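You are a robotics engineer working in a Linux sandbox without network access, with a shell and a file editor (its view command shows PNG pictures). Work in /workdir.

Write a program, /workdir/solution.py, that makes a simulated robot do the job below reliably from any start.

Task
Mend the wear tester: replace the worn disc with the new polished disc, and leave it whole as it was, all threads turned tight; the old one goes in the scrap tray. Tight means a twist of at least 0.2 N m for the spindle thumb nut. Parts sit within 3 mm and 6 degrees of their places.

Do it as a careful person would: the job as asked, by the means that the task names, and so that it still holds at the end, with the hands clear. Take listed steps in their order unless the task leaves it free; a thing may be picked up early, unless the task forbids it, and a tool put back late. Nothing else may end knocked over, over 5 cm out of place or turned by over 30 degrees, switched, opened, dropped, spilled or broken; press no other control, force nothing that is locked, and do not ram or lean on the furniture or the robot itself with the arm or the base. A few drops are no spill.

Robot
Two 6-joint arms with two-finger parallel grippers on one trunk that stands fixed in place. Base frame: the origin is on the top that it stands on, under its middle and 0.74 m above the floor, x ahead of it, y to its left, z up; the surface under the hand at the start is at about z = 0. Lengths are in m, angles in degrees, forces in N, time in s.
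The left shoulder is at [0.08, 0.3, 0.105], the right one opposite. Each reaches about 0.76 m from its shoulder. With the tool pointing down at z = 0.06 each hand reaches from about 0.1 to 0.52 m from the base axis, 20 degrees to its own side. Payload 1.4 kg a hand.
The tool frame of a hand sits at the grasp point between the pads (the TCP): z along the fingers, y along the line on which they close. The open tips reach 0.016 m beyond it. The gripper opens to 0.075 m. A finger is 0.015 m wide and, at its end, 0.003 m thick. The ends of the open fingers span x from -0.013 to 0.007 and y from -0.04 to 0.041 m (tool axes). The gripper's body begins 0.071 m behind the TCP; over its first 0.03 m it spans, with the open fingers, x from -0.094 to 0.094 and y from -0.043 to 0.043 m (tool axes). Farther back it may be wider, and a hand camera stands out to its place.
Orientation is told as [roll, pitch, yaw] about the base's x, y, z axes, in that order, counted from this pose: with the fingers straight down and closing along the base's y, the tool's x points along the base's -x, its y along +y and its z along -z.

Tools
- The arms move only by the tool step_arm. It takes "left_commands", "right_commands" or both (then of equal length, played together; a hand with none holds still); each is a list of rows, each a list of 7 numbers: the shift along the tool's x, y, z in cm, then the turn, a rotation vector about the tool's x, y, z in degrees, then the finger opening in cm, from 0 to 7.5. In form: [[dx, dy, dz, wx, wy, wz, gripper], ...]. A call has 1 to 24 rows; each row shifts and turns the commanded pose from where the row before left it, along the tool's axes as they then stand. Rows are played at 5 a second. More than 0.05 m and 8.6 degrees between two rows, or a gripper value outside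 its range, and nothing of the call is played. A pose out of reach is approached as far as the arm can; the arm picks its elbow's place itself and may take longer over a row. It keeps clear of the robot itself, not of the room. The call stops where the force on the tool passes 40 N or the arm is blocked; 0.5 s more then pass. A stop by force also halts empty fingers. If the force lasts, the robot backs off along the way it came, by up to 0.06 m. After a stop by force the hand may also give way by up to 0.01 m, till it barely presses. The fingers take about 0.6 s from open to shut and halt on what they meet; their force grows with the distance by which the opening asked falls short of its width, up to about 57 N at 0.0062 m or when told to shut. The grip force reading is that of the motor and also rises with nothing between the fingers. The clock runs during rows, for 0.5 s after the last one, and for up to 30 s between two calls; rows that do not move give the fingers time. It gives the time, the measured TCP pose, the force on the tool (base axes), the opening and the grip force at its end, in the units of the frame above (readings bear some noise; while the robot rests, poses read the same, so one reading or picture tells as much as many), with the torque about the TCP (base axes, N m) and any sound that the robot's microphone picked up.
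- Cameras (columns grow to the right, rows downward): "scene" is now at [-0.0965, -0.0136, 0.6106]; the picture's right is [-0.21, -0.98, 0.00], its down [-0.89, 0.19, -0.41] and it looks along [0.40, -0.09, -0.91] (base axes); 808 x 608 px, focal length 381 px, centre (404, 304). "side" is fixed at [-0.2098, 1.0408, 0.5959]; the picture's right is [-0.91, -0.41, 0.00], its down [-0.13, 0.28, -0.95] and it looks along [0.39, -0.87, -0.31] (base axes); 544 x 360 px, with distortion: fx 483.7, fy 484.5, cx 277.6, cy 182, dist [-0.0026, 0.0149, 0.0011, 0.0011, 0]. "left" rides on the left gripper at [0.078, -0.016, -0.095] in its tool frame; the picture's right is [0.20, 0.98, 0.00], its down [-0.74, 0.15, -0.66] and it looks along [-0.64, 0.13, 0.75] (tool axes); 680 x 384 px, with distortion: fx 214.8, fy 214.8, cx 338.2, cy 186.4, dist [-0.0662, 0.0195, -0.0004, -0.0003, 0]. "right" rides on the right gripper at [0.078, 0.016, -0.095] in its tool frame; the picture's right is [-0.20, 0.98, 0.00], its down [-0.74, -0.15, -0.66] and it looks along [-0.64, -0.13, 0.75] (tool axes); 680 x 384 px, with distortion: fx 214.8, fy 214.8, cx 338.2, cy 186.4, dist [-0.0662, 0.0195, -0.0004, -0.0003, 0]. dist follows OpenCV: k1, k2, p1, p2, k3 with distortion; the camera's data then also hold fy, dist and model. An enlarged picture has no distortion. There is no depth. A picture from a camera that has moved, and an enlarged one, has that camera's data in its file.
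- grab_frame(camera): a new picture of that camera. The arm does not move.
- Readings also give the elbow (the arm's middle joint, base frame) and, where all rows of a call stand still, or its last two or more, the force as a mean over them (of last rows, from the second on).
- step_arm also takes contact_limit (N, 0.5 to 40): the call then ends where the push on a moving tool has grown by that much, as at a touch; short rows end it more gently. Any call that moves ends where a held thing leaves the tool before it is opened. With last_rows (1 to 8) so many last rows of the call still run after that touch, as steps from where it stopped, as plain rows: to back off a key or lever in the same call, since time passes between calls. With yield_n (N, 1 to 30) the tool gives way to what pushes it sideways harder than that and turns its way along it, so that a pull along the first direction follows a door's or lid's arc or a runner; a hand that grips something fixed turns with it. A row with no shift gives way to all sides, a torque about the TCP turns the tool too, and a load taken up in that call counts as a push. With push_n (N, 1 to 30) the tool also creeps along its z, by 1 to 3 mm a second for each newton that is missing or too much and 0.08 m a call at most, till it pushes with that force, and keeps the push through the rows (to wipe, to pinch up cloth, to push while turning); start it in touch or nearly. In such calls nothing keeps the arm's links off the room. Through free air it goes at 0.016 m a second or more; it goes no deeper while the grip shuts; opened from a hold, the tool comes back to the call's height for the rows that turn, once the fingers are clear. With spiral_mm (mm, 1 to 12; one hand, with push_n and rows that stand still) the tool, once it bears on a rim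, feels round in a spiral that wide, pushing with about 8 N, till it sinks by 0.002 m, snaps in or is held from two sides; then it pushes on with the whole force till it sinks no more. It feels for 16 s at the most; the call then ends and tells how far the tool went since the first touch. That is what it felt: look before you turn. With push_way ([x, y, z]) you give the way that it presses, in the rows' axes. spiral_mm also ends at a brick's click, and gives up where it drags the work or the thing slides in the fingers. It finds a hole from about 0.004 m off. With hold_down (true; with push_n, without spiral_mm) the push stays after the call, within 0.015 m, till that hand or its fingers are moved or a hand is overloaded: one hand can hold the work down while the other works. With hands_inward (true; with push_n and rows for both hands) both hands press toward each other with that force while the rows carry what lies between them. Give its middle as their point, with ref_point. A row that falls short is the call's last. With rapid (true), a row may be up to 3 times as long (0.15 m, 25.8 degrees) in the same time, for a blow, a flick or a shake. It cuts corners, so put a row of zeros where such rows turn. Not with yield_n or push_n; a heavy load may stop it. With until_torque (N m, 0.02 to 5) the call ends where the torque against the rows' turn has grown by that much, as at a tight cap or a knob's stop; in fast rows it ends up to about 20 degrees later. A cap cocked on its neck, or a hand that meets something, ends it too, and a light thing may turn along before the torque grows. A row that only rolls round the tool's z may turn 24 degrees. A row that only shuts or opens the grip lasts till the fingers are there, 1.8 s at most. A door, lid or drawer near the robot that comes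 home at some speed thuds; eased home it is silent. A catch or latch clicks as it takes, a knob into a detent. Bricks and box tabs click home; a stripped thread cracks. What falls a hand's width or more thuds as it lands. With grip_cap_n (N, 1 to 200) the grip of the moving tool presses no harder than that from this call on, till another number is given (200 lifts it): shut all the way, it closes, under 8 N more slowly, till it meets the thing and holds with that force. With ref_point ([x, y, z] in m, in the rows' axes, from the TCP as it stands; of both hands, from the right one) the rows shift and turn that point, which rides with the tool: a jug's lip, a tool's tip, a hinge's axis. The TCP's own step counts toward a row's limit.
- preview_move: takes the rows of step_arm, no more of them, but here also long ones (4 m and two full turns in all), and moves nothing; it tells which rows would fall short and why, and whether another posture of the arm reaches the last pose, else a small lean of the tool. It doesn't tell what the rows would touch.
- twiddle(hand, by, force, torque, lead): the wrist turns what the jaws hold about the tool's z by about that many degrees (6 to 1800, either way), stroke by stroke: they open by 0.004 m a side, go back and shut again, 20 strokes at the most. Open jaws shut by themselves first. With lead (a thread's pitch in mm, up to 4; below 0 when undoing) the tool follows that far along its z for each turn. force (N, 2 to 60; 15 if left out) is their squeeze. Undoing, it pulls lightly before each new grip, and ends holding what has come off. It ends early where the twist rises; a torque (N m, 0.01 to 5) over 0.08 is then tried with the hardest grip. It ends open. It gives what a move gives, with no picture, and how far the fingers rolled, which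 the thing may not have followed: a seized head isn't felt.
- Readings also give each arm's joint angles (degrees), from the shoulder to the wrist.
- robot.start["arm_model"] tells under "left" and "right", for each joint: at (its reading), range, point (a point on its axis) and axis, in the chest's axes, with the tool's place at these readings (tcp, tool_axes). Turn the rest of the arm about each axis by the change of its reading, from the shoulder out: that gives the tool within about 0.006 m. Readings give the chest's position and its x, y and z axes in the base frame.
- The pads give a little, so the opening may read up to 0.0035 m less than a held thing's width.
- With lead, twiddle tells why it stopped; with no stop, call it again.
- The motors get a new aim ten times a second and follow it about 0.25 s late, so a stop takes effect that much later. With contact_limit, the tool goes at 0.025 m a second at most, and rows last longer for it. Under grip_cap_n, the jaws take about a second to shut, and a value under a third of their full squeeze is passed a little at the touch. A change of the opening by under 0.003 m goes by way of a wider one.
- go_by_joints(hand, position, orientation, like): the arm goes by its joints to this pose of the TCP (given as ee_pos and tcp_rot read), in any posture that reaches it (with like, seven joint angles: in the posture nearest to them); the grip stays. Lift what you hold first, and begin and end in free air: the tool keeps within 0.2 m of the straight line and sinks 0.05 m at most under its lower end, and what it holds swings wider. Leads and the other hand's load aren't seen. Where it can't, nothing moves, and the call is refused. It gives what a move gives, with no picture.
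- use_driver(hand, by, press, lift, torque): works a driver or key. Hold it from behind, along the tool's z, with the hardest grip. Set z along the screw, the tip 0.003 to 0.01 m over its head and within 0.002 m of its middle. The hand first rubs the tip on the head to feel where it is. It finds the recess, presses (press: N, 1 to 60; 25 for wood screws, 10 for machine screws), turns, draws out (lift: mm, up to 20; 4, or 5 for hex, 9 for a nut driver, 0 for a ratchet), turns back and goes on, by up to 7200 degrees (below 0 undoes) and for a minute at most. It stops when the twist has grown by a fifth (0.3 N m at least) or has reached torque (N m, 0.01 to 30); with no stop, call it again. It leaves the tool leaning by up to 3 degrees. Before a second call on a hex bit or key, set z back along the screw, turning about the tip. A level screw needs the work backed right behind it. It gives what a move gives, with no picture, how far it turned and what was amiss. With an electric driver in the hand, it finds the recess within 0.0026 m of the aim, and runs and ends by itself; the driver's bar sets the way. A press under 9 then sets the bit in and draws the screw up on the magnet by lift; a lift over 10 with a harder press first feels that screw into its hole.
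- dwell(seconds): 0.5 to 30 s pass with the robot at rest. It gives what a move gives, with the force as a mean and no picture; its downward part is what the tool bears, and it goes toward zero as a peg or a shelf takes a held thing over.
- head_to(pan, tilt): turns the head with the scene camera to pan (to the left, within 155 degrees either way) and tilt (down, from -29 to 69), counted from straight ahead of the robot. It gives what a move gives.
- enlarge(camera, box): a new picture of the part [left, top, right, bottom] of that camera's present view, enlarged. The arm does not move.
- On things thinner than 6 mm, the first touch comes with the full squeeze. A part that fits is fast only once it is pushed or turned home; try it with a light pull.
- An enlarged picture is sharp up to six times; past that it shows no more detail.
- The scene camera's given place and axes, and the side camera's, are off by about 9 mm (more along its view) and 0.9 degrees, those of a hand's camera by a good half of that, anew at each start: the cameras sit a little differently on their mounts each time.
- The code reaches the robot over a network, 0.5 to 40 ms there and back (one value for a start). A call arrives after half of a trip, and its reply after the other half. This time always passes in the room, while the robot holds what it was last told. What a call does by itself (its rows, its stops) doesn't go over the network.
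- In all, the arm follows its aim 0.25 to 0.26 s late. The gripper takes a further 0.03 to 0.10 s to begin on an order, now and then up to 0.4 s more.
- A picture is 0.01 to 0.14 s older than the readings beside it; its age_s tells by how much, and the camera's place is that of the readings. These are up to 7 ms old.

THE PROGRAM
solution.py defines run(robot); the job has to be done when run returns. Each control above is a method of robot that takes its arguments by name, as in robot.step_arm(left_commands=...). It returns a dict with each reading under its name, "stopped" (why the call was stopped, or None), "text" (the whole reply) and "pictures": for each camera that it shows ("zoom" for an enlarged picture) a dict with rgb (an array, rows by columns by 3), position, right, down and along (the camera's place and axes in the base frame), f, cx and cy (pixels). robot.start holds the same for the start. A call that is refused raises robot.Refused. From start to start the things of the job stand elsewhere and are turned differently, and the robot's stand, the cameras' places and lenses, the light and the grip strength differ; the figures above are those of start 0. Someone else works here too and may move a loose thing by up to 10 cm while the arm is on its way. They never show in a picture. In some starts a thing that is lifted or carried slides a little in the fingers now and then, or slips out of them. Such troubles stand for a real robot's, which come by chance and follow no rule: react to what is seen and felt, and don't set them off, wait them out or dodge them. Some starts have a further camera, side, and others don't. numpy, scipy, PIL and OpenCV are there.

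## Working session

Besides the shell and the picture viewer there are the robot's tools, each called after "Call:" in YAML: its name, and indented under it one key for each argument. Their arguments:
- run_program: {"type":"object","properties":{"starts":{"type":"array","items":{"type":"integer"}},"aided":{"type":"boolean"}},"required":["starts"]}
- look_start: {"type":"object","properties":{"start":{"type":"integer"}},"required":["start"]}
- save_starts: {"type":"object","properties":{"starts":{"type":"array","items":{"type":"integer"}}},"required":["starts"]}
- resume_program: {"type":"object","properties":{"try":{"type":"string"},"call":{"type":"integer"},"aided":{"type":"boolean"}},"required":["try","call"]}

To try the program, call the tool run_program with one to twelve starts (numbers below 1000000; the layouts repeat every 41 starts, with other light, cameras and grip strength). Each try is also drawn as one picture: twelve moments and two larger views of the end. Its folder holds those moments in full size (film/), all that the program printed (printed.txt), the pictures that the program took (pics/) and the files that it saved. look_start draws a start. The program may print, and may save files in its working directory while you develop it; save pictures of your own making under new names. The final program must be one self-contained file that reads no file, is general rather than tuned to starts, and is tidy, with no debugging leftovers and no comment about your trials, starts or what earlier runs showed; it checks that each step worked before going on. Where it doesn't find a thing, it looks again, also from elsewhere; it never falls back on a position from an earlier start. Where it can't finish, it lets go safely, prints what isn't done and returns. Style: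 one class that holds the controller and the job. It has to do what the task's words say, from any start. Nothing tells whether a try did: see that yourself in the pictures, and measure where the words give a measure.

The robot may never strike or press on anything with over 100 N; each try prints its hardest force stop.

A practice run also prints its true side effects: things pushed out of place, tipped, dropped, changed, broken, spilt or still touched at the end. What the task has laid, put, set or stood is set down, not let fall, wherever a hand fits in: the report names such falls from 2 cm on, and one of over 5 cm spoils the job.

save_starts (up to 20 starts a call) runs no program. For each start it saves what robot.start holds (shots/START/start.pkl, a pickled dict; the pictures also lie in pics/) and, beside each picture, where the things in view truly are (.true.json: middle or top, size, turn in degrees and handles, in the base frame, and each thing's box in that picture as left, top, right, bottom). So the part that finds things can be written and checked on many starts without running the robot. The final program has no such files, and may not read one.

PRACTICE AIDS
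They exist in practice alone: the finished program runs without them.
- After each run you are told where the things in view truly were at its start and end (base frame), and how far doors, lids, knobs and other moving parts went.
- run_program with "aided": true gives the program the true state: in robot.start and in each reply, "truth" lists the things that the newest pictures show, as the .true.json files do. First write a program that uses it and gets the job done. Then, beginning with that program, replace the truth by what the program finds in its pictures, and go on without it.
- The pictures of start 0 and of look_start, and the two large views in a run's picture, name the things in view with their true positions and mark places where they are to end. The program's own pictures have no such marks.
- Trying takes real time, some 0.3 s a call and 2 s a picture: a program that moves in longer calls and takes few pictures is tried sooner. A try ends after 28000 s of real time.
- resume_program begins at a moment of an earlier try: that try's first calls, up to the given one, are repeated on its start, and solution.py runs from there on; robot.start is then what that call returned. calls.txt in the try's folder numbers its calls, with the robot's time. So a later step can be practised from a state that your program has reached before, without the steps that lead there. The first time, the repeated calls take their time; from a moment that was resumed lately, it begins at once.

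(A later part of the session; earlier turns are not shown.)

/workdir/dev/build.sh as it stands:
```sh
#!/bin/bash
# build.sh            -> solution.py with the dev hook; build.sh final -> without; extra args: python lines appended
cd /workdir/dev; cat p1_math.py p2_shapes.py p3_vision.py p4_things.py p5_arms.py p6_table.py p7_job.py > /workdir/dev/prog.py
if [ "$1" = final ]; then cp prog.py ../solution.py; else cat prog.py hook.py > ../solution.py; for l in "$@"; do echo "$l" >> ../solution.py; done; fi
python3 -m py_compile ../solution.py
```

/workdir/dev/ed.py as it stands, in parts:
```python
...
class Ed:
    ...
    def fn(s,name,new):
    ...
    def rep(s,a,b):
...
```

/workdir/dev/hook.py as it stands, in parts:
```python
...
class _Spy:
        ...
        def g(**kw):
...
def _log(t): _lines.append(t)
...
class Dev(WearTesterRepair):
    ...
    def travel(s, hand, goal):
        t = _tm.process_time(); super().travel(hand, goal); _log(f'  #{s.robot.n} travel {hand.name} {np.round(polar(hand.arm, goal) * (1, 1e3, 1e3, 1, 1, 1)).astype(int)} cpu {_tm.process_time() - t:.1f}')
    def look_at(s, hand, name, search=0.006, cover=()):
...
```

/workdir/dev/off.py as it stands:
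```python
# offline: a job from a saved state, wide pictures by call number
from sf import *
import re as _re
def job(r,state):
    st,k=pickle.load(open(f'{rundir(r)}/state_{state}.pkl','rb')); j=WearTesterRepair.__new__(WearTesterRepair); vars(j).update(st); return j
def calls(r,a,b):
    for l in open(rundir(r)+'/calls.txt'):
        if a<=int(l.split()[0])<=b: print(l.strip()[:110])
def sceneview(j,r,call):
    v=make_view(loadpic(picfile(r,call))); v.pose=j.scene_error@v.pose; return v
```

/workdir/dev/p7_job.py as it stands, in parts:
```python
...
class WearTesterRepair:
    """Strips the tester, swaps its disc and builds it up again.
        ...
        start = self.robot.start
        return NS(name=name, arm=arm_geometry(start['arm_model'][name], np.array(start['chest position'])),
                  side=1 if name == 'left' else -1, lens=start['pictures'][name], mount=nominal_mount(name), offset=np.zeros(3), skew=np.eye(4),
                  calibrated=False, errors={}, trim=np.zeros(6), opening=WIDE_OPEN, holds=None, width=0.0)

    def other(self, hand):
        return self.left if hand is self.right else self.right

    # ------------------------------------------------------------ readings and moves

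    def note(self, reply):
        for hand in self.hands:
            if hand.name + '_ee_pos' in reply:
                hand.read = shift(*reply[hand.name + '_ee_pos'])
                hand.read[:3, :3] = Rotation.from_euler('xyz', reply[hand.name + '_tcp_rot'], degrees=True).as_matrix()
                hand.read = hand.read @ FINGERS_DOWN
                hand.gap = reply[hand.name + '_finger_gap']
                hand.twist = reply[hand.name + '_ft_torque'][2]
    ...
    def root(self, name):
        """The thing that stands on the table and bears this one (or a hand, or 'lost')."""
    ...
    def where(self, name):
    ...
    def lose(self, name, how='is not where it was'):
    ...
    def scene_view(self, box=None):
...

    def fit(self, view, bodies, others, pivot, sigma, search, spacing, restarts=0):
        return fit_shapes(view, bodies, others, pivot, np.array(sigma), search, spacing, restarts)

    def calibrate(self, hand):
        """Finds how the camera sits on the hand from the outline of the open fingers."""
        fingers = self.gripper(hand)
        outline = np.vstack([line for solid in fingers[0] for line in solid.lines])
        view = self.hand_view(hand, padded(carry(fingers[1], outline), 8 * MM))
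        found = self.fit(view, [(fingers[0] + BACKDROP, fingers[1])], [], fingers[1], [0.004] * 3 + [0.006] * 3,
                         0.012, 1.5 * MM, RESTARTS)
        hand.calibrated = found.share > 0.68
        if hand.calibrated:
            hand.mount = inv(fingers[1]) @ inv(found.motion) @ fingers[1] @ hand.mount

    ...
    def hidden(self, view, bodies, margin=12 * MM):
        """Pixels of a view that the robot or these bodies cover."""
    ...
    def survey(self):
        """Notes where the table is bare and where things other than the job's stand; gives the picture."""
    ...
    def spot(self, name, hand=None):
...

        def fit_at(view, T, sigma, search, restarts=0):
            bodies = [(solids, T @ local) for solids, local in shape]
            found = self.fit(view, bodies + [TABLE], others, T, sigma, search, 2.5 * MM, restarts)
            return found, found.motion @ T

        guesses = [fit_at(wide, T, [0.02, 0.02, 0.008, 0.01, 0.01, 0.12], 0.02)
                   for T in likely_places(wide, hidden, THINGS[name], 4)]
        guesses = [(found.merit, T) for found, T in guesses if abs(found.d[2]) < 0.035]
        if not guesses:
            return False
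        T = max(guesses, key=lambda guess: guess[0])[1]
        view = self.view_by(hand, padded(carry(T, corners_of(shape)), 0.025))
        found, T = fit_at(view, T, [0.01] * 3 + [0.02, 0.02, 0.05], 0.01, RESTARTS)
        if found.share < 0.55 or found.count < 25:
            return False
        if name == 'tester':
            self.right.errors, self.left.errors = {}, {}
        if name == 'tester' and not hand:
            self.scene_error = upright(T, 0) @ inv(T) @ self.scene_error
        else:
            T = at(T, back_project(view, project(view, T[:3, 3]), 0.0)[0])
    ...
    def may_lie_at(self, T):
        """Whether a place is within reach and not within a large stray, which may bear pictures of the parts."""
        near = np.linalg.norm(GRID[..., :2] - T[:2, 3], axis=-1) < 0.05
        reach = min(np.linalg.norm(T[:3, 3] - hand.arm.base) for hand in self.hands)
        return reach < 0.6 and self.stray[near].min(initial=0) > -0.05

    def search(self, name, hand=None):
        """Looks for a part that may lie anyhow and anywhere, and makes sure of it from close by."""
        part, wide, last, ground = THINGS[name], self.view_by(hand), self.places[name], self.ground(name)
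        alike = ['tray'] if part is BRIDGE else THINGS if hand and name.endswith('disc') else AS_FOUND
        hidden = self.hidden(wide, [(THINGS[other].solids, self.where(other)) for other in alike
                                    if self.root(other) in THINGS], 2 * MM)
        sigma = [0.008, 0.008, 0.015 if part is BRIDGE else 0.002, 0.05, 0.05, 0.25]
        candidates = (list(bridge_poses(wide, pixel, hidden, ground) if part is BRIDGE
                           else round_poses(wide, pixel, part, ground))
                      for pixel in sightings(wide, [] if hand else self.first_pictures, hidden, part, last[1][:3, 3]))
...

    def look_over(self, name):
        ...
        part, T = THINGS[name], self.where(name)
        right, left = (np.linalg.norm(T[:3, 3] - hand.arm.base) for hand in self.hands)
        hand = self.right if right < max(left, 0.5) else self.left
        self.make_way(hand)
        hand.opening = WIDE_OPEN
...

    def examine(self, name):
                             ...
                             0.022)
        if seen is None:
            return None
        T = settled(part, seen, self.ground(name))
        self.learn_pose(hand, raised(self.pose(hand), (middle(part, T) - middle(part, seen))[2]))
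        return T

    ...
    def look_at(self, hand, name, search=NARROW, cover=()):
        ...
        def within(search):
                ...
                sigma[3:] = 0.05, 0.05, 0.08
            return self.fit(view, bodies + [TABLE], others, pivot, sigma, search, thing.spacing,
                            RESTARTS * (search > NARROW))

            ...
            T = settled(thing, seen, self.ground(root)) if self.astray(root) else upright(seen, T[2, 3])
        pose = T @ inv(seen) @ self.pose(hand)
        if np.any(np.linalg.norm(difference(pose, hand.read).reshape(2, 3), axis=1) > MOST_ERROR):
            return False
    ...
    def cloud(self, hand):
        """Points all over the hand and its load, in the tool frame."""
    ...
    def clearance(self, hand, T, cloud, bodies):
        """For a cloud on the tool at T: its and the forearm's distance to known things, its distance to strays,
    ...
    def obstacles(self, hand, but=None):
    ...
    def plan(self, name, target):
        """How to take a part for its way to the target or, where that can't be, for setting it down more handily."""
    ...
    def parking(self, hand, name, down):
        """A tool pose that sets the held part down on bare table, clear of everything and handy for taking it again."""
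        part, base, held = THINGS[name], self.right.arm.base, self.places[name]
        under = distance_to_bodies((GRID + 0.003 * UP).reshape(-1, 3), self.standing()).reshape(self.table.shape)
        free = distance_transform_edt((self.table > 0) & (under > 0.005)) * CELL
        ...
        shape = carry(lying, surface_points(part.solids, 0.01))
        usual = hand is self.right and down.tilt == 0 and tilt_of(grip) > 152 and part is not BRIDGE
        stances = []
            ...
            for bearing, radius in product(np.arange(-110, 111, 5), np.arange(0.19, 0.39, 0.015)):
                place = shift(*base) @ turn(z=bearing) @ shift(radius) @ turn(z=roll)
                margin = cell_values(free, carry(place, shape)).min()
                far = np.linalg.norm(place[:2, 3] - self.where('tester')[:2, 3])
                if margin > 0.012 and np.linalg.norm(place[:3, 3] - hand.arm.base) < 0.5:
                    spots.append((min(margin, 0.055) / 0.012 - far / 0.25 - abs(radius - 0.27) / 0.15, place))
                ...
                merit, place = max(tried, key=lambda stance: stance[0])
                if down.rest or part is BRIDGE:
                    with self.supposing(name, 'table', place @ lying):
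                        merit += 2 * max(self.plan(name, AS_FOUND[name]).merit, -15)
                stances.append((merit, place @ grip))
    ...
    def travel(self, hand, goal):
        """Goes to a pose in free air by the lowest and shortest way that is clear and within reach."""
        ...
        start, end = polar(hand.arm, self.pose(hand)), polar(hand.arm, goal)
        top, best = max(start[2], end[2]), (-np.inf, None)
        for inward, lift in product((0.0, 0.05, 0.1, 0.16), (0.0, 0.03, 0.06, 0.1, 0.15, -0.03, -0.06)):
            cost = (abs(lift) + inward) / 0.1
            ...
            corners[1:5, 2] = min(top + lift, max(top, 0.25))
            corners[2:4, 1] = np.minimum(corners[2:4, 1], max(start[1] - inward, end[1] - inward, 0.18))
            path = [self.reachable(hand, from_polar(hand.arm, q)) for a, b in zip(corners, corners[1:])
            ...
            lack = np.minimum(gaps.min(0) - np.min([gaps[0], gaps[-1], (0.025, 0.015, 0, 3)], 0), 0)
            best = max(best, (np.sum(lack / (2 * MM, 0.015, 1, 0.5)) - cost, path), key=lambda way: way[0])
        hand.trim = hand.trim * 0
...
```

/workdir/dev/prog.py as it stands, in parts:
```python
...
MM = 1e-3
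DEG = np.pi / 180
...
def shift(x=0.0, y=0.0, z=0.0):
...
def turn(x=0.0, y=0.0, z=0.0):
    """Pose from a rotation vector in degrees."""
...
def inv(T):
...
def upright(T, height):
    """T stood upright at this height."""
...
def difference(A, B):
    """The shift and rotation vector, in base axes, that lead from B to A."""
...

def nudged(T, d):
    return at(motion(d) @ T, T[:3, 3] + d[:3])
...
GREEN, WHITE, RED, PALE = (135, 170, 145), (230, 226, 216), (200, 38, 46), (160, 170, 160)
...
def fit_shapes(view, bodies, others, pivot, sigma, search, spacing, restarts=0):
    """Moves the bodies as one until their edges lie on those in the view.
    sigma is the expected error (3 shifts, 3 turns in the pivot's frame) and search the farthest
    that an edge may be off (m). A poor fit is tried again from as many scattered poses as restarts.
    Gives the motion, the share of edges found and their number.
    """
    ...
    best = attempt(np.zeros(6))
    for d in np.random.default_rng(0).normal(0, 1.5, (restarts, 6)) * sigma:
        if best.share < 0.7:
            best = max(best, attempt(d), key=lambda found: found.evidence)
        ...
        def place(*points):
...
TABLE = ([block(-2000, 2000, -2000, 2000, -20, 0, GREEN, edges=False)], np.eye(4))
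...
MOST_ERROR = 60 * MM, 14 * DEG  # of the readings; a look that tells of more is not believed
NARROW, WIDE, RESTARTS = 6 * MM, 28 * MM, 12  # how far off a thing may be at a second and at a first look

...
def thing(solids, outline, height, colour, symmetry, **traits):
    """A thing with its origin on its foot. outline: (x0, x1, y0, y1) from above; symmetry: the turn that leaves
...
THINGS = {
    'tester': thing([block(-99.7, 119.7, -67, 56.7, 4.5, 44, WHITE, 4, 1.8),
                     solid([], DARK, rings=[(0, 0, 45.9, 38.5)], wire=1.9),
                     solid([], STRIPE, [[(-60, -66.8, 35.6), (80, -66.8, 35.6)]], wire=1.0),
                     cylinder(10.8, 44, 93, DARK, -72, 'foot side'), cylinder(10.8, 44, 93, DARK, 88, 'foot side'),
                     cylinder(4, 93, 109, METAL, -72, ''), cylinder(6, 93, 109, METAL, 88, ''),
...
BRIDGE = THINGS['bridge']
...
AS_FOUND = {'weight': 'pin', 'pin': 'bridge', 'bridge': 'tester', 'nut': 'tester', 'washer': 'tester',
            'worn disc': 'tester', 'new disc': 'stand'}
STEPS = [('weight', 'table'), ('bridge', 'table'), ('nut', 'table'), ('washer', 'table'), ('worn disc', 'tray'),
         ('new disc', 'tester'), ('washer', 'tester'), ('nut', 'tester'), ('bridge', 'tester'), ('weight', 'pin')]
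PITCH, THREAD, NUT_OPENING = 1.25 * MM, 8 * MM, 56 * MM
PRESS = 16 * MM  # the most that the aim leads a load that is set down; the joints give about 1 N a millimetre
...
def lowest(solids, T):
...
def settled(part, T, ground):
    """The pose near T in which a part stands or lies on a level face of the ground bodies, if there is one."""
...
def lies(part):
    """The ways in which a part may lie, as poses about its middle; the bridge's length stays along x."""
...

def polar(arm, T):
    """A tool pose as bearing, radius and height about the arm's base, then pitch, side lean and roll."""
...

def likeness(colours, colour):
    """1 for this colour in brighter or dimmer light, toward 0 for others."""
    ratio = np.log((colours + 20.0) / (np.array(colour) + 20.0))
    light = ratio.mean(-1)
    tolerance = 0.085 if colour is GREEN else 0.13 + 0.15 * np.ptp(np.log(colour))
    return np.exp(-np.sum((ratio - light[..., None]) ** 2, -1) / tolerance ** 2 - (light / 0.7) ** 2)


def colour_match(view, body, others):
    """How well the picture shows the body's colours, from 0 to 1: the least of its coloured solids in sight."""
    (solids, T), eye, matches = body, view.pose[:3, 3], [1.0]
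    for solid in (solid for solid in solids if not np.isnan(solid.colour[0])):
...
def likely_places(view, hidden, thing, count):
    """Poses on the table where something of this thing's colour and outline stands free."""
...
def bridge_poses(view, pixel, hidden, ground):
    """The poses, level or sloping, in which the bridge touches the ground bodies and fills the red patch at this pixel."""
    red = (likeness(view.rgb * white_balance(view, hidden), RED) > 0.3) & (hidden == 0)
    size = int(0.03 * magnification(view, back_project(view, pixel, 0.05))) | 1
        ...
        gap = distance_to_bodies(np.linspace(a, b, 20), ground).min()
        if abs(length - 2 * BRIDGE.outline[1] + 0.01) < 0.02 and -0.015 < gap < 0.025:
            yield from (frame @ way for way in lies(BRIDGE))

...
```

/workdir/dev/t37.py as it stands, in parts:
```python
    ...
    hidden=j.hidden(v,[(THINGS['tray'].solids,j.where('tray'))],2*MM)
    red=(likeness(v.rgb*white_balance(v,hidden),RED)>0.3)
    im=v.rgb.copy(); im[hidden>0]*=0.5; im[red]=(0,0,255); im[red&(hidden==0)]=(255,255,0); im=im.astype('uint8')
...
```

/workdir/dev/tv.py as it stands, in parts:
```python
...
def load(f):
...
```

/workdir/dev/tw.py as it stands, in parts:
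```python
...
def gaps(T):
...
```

View /workdir/dev/m.png

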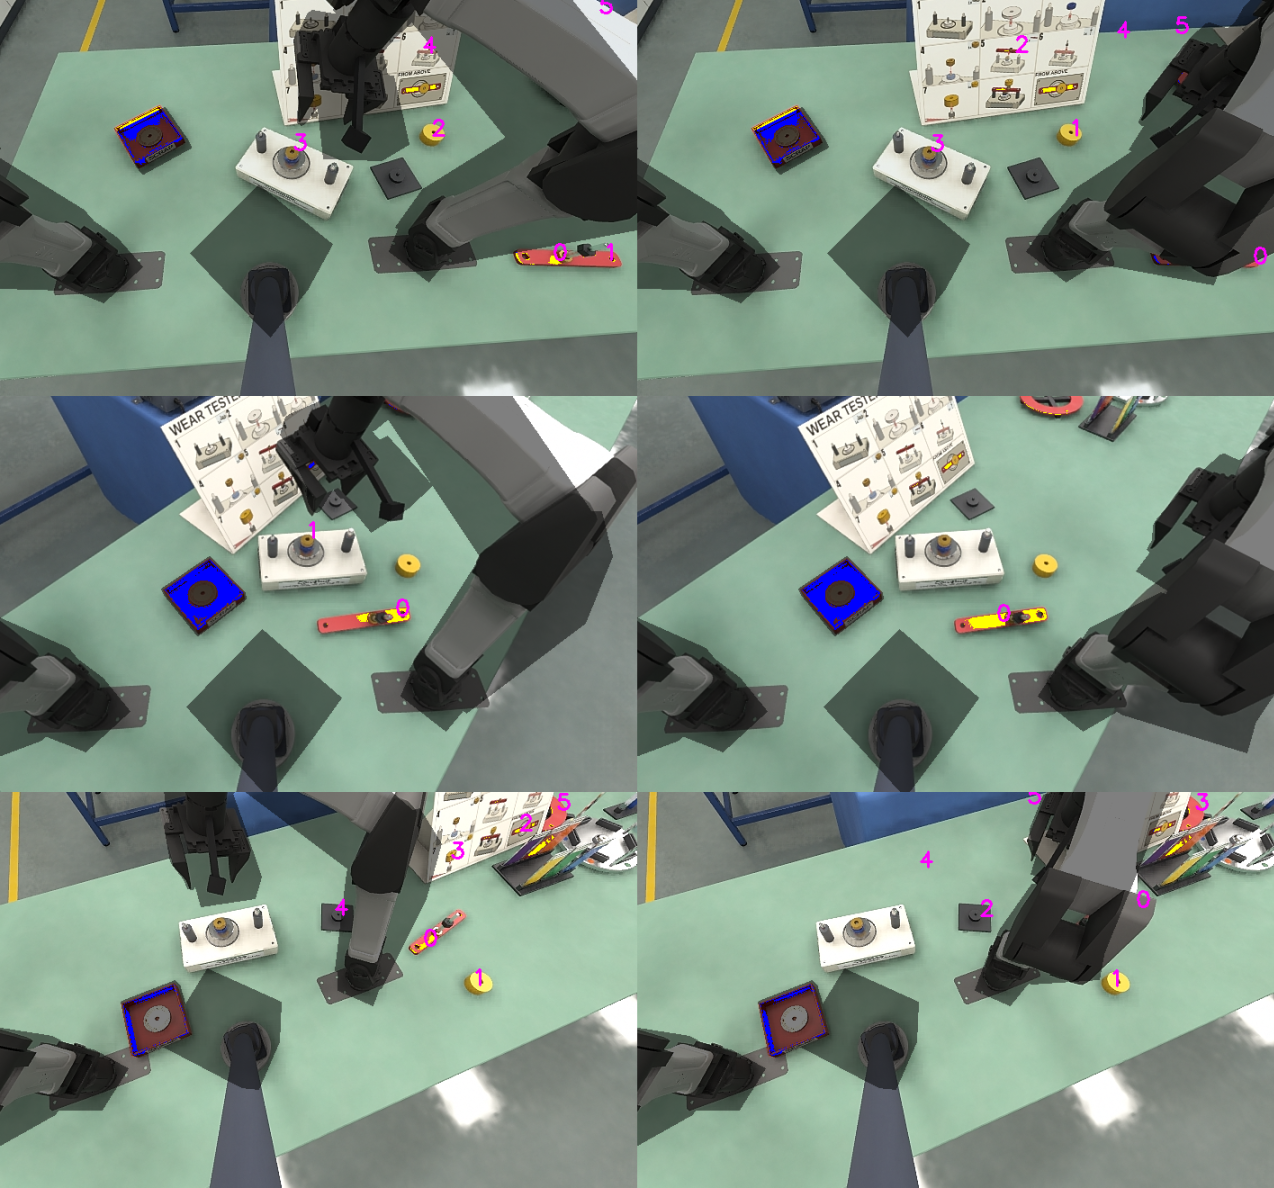

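```bash
cd /workdir/dev; mkdir -p bak27; cp p?_*.py hook.py bak27/; cat > e_9.py <<'E'
from ed import Ed
e=Ed('p3_vision.py')
e.rep("search, spacing, restarts=0):","search, spacing, enough=0.0):")
e.rep("""that an edge may be off (m). A poor fit is tried again from as many scattered poses as restarts.
    Gives the motion, the share of edges found and their number.""","""that an edge may be off (m). Until it finds the share enough of the edges, it tries again from
    scattered poses. Gives the motion, the share of edges found and their number.""")
e.rep("normal(0, 1.5, (restarts, 6)) * sigma:\n        if best.share < 0.7:","normal(0, 1.5, (12, 6)) * sigma:\n        if best.share < enough:")
e=Ed('p4_things.py')
e.rep("NARROW, WIDE, RESTARTS = 6 * MM, 28 * MM, 12  # how far off a thing may be at a second and at a first look",
"""MOST_JUMP = 22 * MM, 6.5 * DEG  # of that error from look to look; more means that the tester was moved
NARROW, WIDE = 6 * MM, 28 * MM  # how far off a thing may be at a second and at a first look
GOOD_FIT = 0.7  # the share of a thing's edges""")
e.rep("PITCH, THREAD, NUT_OPENING","AS_LEFT = dict(STEPS, pin='bridge')\nPITCH, THREAD, NUT_OPENING")
e=Ed('p1_math.py')
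e.rep("def nudged(T, d):","def exceeds(A, B, limits):\n    \"\"\"Whether two poses differ by more than a distance or an angle.\"\"\"\n    return np.any(np.linalg.norm(difference(A, B).reshape(2, 3), axis=1) > limits)\n\n\ndef nudged(T, d):")
e=Ed('p6_table.py')
e.fn('likeness','''
def likeness(colours, colour):
    """1 for this colour in brighter or dimmer light, toward 0 for others. A strong colour may be paled by glare."""
    def nearness(shade):
        ratio = np.log((colours + 20.0) / (shade + 20.0))
        light = ratio.mean(-1)
        tolerance = 0.085 if colour is GREEN else 0.13 + 0.15 * np.ptp(np.log(shade))
        return np.exp(-np.sum((ratio - light[..., None]) ** 2, -1) / tolerance ** 2 - (light / 0.7) ** 2)

    return np.max([nearness(np.add(colour, glare)) for glare in np.arange(0, 0.5 * np.ptp(colour), 30)], 0)
''')
e.rep('''    """The poses, level or sloping, in which the bridge touches the ground bodies and fills the red patch at this pixel."""''',
'''    """The poses, level or sloping, in which the bridge touches the ground bodies and fills the red patch at this
    pixel. On the table, one of its ends may be hidden."""''')
e.rep('''        if abs(length - 2 * BRIDGE.outline[1] + 0.01) < 0.02 and -0.015 < gap < 0.025:
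            yield from (frame @ way for way in lies(BRIDGE))''','''        lack = 2 * BRIDGE.outline[1] - 0.01 - length
        if -0.015 < gap < 0.025 and -0.025 < lack < (0.1 if a[2] + b[2] < 0.03 else 0.02):
            slides = (0,) if lack < 0.02 else (-lack / 2, lack / 2)
            yield from (frame @ shift(slide) @ way for slide in slides for way in lies(BRIDGE))''')
e=Ed('p7_job.py')
e.rep("""search, spacing, restarts=0):
        return fit_shapes(view, bodies, others, pivot, np.array(sigma), search, spacing, restarts)""","""search, spacing, enough=0.0):
        return fit_shapes(view, bodies, others, pivot, np.array(sigma), search, spacing, enough)""")
e.rep("0.012, 1.5 * MM, RESTARTS)","0.012, 1.5 * MM, GOOD_FIT)")
e.rep("def fit_at(view, T, sigma, search, restarts=0):","def fit_at(view, T, sigma, search, enough=0.0):")
e.rep("search, 2.5 * MM, restarts)","search, 2.5 * MM, enough)")
e.rep("0.01, RESTARTS)","0.01, GOOD_FIT)")
e.rep("""            return self.fit(view, bodies + [TABLE], others, pivot, sigma, search, thing.spacing,
                            RESTARTS * (search > NARROW))""","""            enough = 0.9 if root == 'bridge' else GOOD_FIT  # its long edges also fit when it is shifted along them
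            return self.fit(view, bodies + [TABLE], others, pivot, sigma, search, thing.spacing,
                            enough * (search > NARROW))""")
e.rep("""        pose = T @ inv(seen) @ self.pose(hand)
        if np.any(np.linalg.norm(difference(pose, hand.read).reshape(2, 3), axis=1) > MOST_ERROR):""","""        elif hand.errors and exceeds(upright(seen, 0), T, MOST_JUMP):
            self.lose('tester')
        pose = T @ inv(seen) @ self.pose(hand)
        if exceeds(pose, hand.read, MOST_ERROR):""")
e.rep("""    # ------------------------------------------------------------ readings and moves
""","""    def nearest_hand(self, T):
        return min(self.hands, key=lambda hand: distance_from(hand.arm, T))

    # ------------------------------------------------------------ readings and moves
""")
e.rep("""        reach = min(np.linalg.norm(T[:3, 3] - hand.arm.base) for hand in self.hands)
        return reach < 0.6 and""","""        return distance_from(self.nearest_hand(T).arm, T) < 0.6 and""")
e.rep("""        right, left = (np.linalg.norm(T[:3, 3] - hand.arm.base) for hand in self.hands)
        hand = self.right if right < max(left, 0.5) else self.left
""","""        hand = self.right if distance_from(self.right.arm, T) < 0.5 else self.nearest_hand(T)
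""")
e.rep("if self.root(other) in THINGS], 2 * MM)","if self.root(other) in THINGS], (15 if part is BRIDGE else 2) * MM)")
e.rep("""        if seen is None:
            return None
        T = settled(part, seen""","""        if seen is None or lowest(part.solids, seen) < -0.03:
            return None
        T = settled(part, seen""")
e.rep("""        part, base, held = THINGS[name], self.right.arm.base, self.places[name]
""","""        part, held = THINGS[name], self.places[name]
        home = self.where('tray' if AS_LEFT[name] == 'tray' else 'tester')
        taker = self.nearest_hand(home) if AS_LEFT[name] == 'tray' else self.right
""")
e.rep("usual = hand is self.right and","usual = hand is taker and")
e.rep("place = shift(*base) @ turn(z=bearing)","place = shift(*taker.arm.base) @ turn(z=bearing)")
e.rep("far = np.linalg.norm(place[:2, 3] - self.where('tester')[:2, 3])","far = np.linalg.norm(place[:2, 3] - home[:2, 3])")
e.rep("np.linalg.norm(place[:3, 3] - hand.arm.base) < 0.5:","distance_from(hand.arm, place) < 0.5:")
e.rep("if down.rest or part is BRIDGE:\n                    with","if down.rest or part is BRIDGE or hand is not taker:\n                    with")
e.rep("self.plan(name, AS_FOUND[name])","self.plan(name, AS_LEFT[name])")
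e.rep("""        top, best = max(start[2], end[2]), (-np.inf, None)
        for inward, lift in product((0.0, 0.05, 0.1, 0.16), (0.0, 0.03, 0.06, 0.1, 0.15, -0.03, -0.06)):""","""        (_, far, top), best = np.maximum(start, end)[:3], (-np.inf, None)
        for inward, lift in product(np.arange(0, max(far - 0.13, 0.01), 0.05), (0, 0.03, 0.06, 0.1, 0.15, -0.03, -0.06)):""")
e.rep("max(start[1] - inward, end[1] - inward, 0.18))","max(far - inward, 0.18))")
e.rep("""            best = max(best, (np.sum(lack / (2 * MM, 0.015, 1, 0.5)) - cost, path), key=lambda way: way[0])""",
"""            merit = np.sum(lack / (2 * MM, 0.008, 1, 0.5)) + np.minimum(gaps[:, 1], 0).sum() / 0.05 - cost
            best = max(best, (merit, path), key=lambda way: way[0])""")
e=Ed('p5_arms.py')
e.rep("def polar(arm, T):","def distance_from(arm, T):\n    return np.linalg.norm(T[:3, 3] - arm.base)\n\n\ndef polar(arm, T):")
e=Ed('hook.py')
e.rep("""        t = _tm.process_time(); super().travel(hand, goal); _log(f'  #{s.robot.n} travel {hand.name} {np.round(polar(hand.arm, goal) * (1, 1e3, 1e3, 1, 1, 1)).astype(int)} cpu {_tm.process_time() - t:.1f}')""",
"""        t = _tm.process_time(); super().travel(hand, goal); _log(f'  #{s.robot.n} travel {hand.name} {np.round(polar(hand.arm, goal) * (1, 1e3, 1e3, 1, 1, 1)).astype(int)} cpu {_tm.process_time() - t:.1f} {s.gapnote}')
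    def move(s, hand, goals, pace=8 * MM, **o):
        if pace == 0.03:
            c, b = s.cloud(hand), s.obstacles(hand); g = np.array([s.clearance(hand, T, c, b)[:2] for T in goals]) * 1e3
            s.gapnote = f'gaps {g.min(0).round()} ends {np.minimum(g[0], g[-1]).round()} n {len(goals)}'
        return super().move(hand, goals, pace, **o)""")
E
python3 e_9.py && ./build.sh && grep -n "RESTARTS\|restarts" prog.py; python3 t37.py | awk '$NF>0'; ls ../shots | head -3; sed -n 1,40p load.py
```

```text
027_start5 356 0 [701. 406.] 1
027_start5 356 1 [769. 407.] 1
027_start5 358 2 [519. 177.] 1
027_start3 373 0 [490. 370.] 4
027_start3 375 0 [491. 370.] 4
027_start3 375 1 [579. 134.] 1
027_start12 377 0 [571. 287.] 1
027_start12 377 2 [792.  66.] 2
027_start12 377 3 [404.   0.] 3
027_start12 384 1 [792.  66.] 1
0
1
10
import os
_d=os.path.dirname(os.path.abspath(__file__))
for _f in ('p1_math.py','p2_shapes.py','p3_vision.py'): exec(open(_d+'/'+_f).read())
import pickle,json
from PIL import Image
def rd(read,h='right'):
    T=shift(*read[h+'_ee_pos']); T[:3,:3]=Rotation.from_euler('xyz',read[h+'_tcp_rot'],degrees=True).as_matrix(); return T@FINGERS_DOWN
def loadpic(f):
    d=json.load(open(f[:-4]+'.json')); d['rgb']=np.array(Image.open(f).convert('RGB')); return d
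def overlay(view,bodies,others=[],k=2,spacing=1.5*MM,crop=None):
    im=cv2.resize(view.rgb.astype('uint8'),None,fx=k,fy=k,interpolation=cv2.INTER_CUBIC)
    e=visible_edges(view,bodies,others,spacing)
    if len(e.pixels):
      o,s=match_edges(view,e,3)
      for p,oo,ss in zip(e.pixels,o,s):
        u=((p+.5)*k-.5).round().astype(int)
        cv2.circle(im,tuple(map(int,u)),1,(0,255,0) if ss>0 and abs(oo)<1 else (255,0,255),-1)
    return im
def save(ims,cols=2,f='/workdir/dev/m.png',scale=1):
    h=max(i.shape[0] for i in ims);w=max(i.shape[1] for i in ims)
    W=np.zeros((h*((len(ims)+cols-1)//cols),w*cols,3),'uint8')
    for k,i in enumerate(ims): W[k//cols*h:k//cols*h+i.shape[0],k%cols*w:k%cols*w+i.shape[1]]=i
    if scale!=1: W=cv2.resize(W,None,fx=scale,fy=scale,interpolation=cv2.INTER_AREA)
    Image.fromarray(W).save(f)
def fmt(T): return '%s mm %s deg'%(np.round(T[:3,3]*1e3,1),np.round(rotvec(T)/DEG,2))
```

View /workdir/dev/m.png

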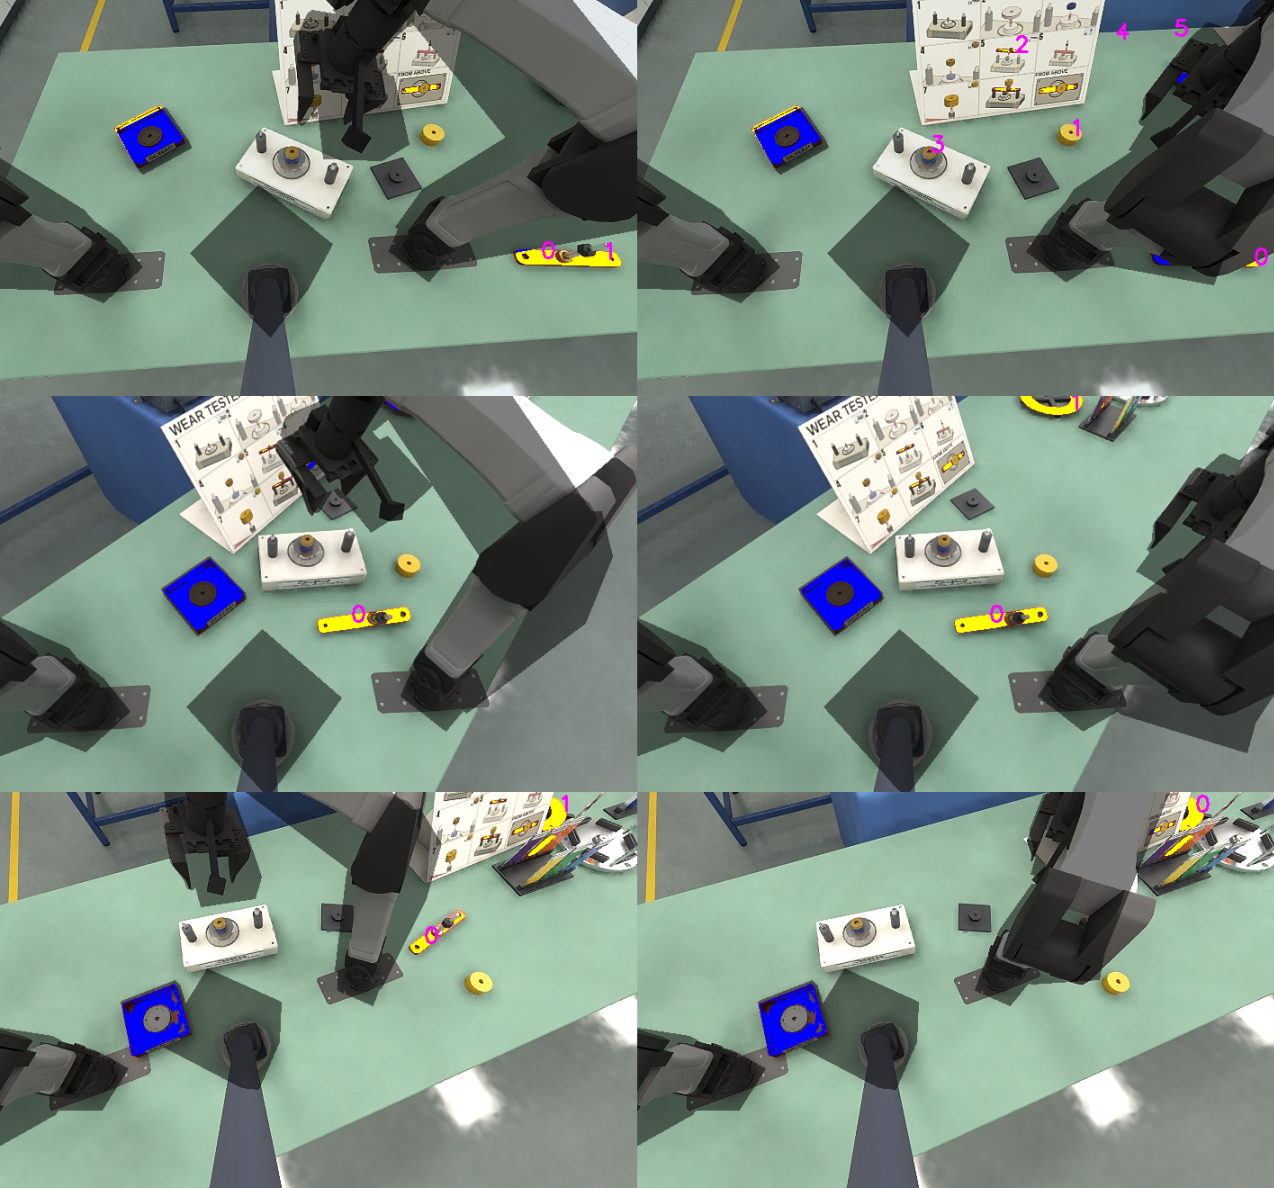

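```bash
cd /workdir/dev; cat > t38.py <<'E'
from off import *
class R:
    def __init__(s,k):
        s.start=pickle.load(open(f'/workdir/shots/{k}/start.pkl','rb')); s.Refused=Exception
    def grab_frame(s,camera): return s.start
    def enlarge(s,camera,box):
        p=dict(s.start['pictures'][camera]); z=p['rgb'].shape[1]/(box[2]-box[0])
        M=np.array([[z,0,-(box[0])*z+z/2-.5],[0,z,-(box[1])*z+z/2-.5]])
        p.update(rgb=cv2.warpAffine(np.asarray(p['rgb']),M,p['rgb'].shape[1::-1],flags=cv2.INTER_CUBIC),f=p['f']*z,cx=(p['cx']-box[0])*z,cy=(p['cy']-box[1])*z)
        if 'fy' in p: p['fy']*=z
        return {'pictures':{'zoom':p}}
for k in sorted(int(d) for d in os.listdir('/workdir/shots')):
    if not os.path.exists(f'/workdir/shots/{k}/start.pkl'): continue
    j=WearTesterRepair(R(k)); j.survey()
    tr=json.load(open(glob.glob(f'/workdir/shots/{k}/pics/*scene.true.json')[0])); tr=tr['things'] if isinstance(tr,dict) else tr; tr={t['name']:t for t in tr}
    v=j.scene_view(); P=likely_places(v,j.hidden(v,[]),THINGS['tray'],4)
    c=tr.get('scrap tray',{}).get('centre')
    print(k,[round(np.linalg.norm(T[:2,3]-c[:2])*1e3) for T in P] if c else 'hidden',end='; ')
E
python3 t38.py
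```

```text
0 [6]; 1 [14]; 2 [18]; 3 [16]; 4 [4]; 5 [4]; 6 [6, 1066]; 7 [26]; 8 [11]; 9 [8]; 10 [25]; 11 [11]; 12 [7]; 13 [4]; 15 [19]; 16 [12]; 17 [12]; 18 [14]; 19 [17, 998]; 20 [5]; 21 [14, 1028]; 22 [4]; 23 [13]; 24 [4]; 25 [18]; 26 [3]; 27 [12]; 28 [15]; 29 [9]; 30 [11]; 31 [18]; 32 [28, 197]; 33 [1]; 34 [5]; 35 [17, 957]; 36 [8]; 37 [16]; 38 [15]; 39 [15]; 
```

```bash
cd /workdir/dev; ./build.sh "PLAN={12:{3:100,'stop':5},3:{8:60},8:{1:200},5:{8:200},7:{4:200,'stop':6},2:{1:120},9:{8:120},10:{2:100,'stop':4},13:{0:100,'stop':2},17:{4:60,'stop':6},20:{5:100,'stop':7},21:{9:80}}"
```

```text
(no output)
```

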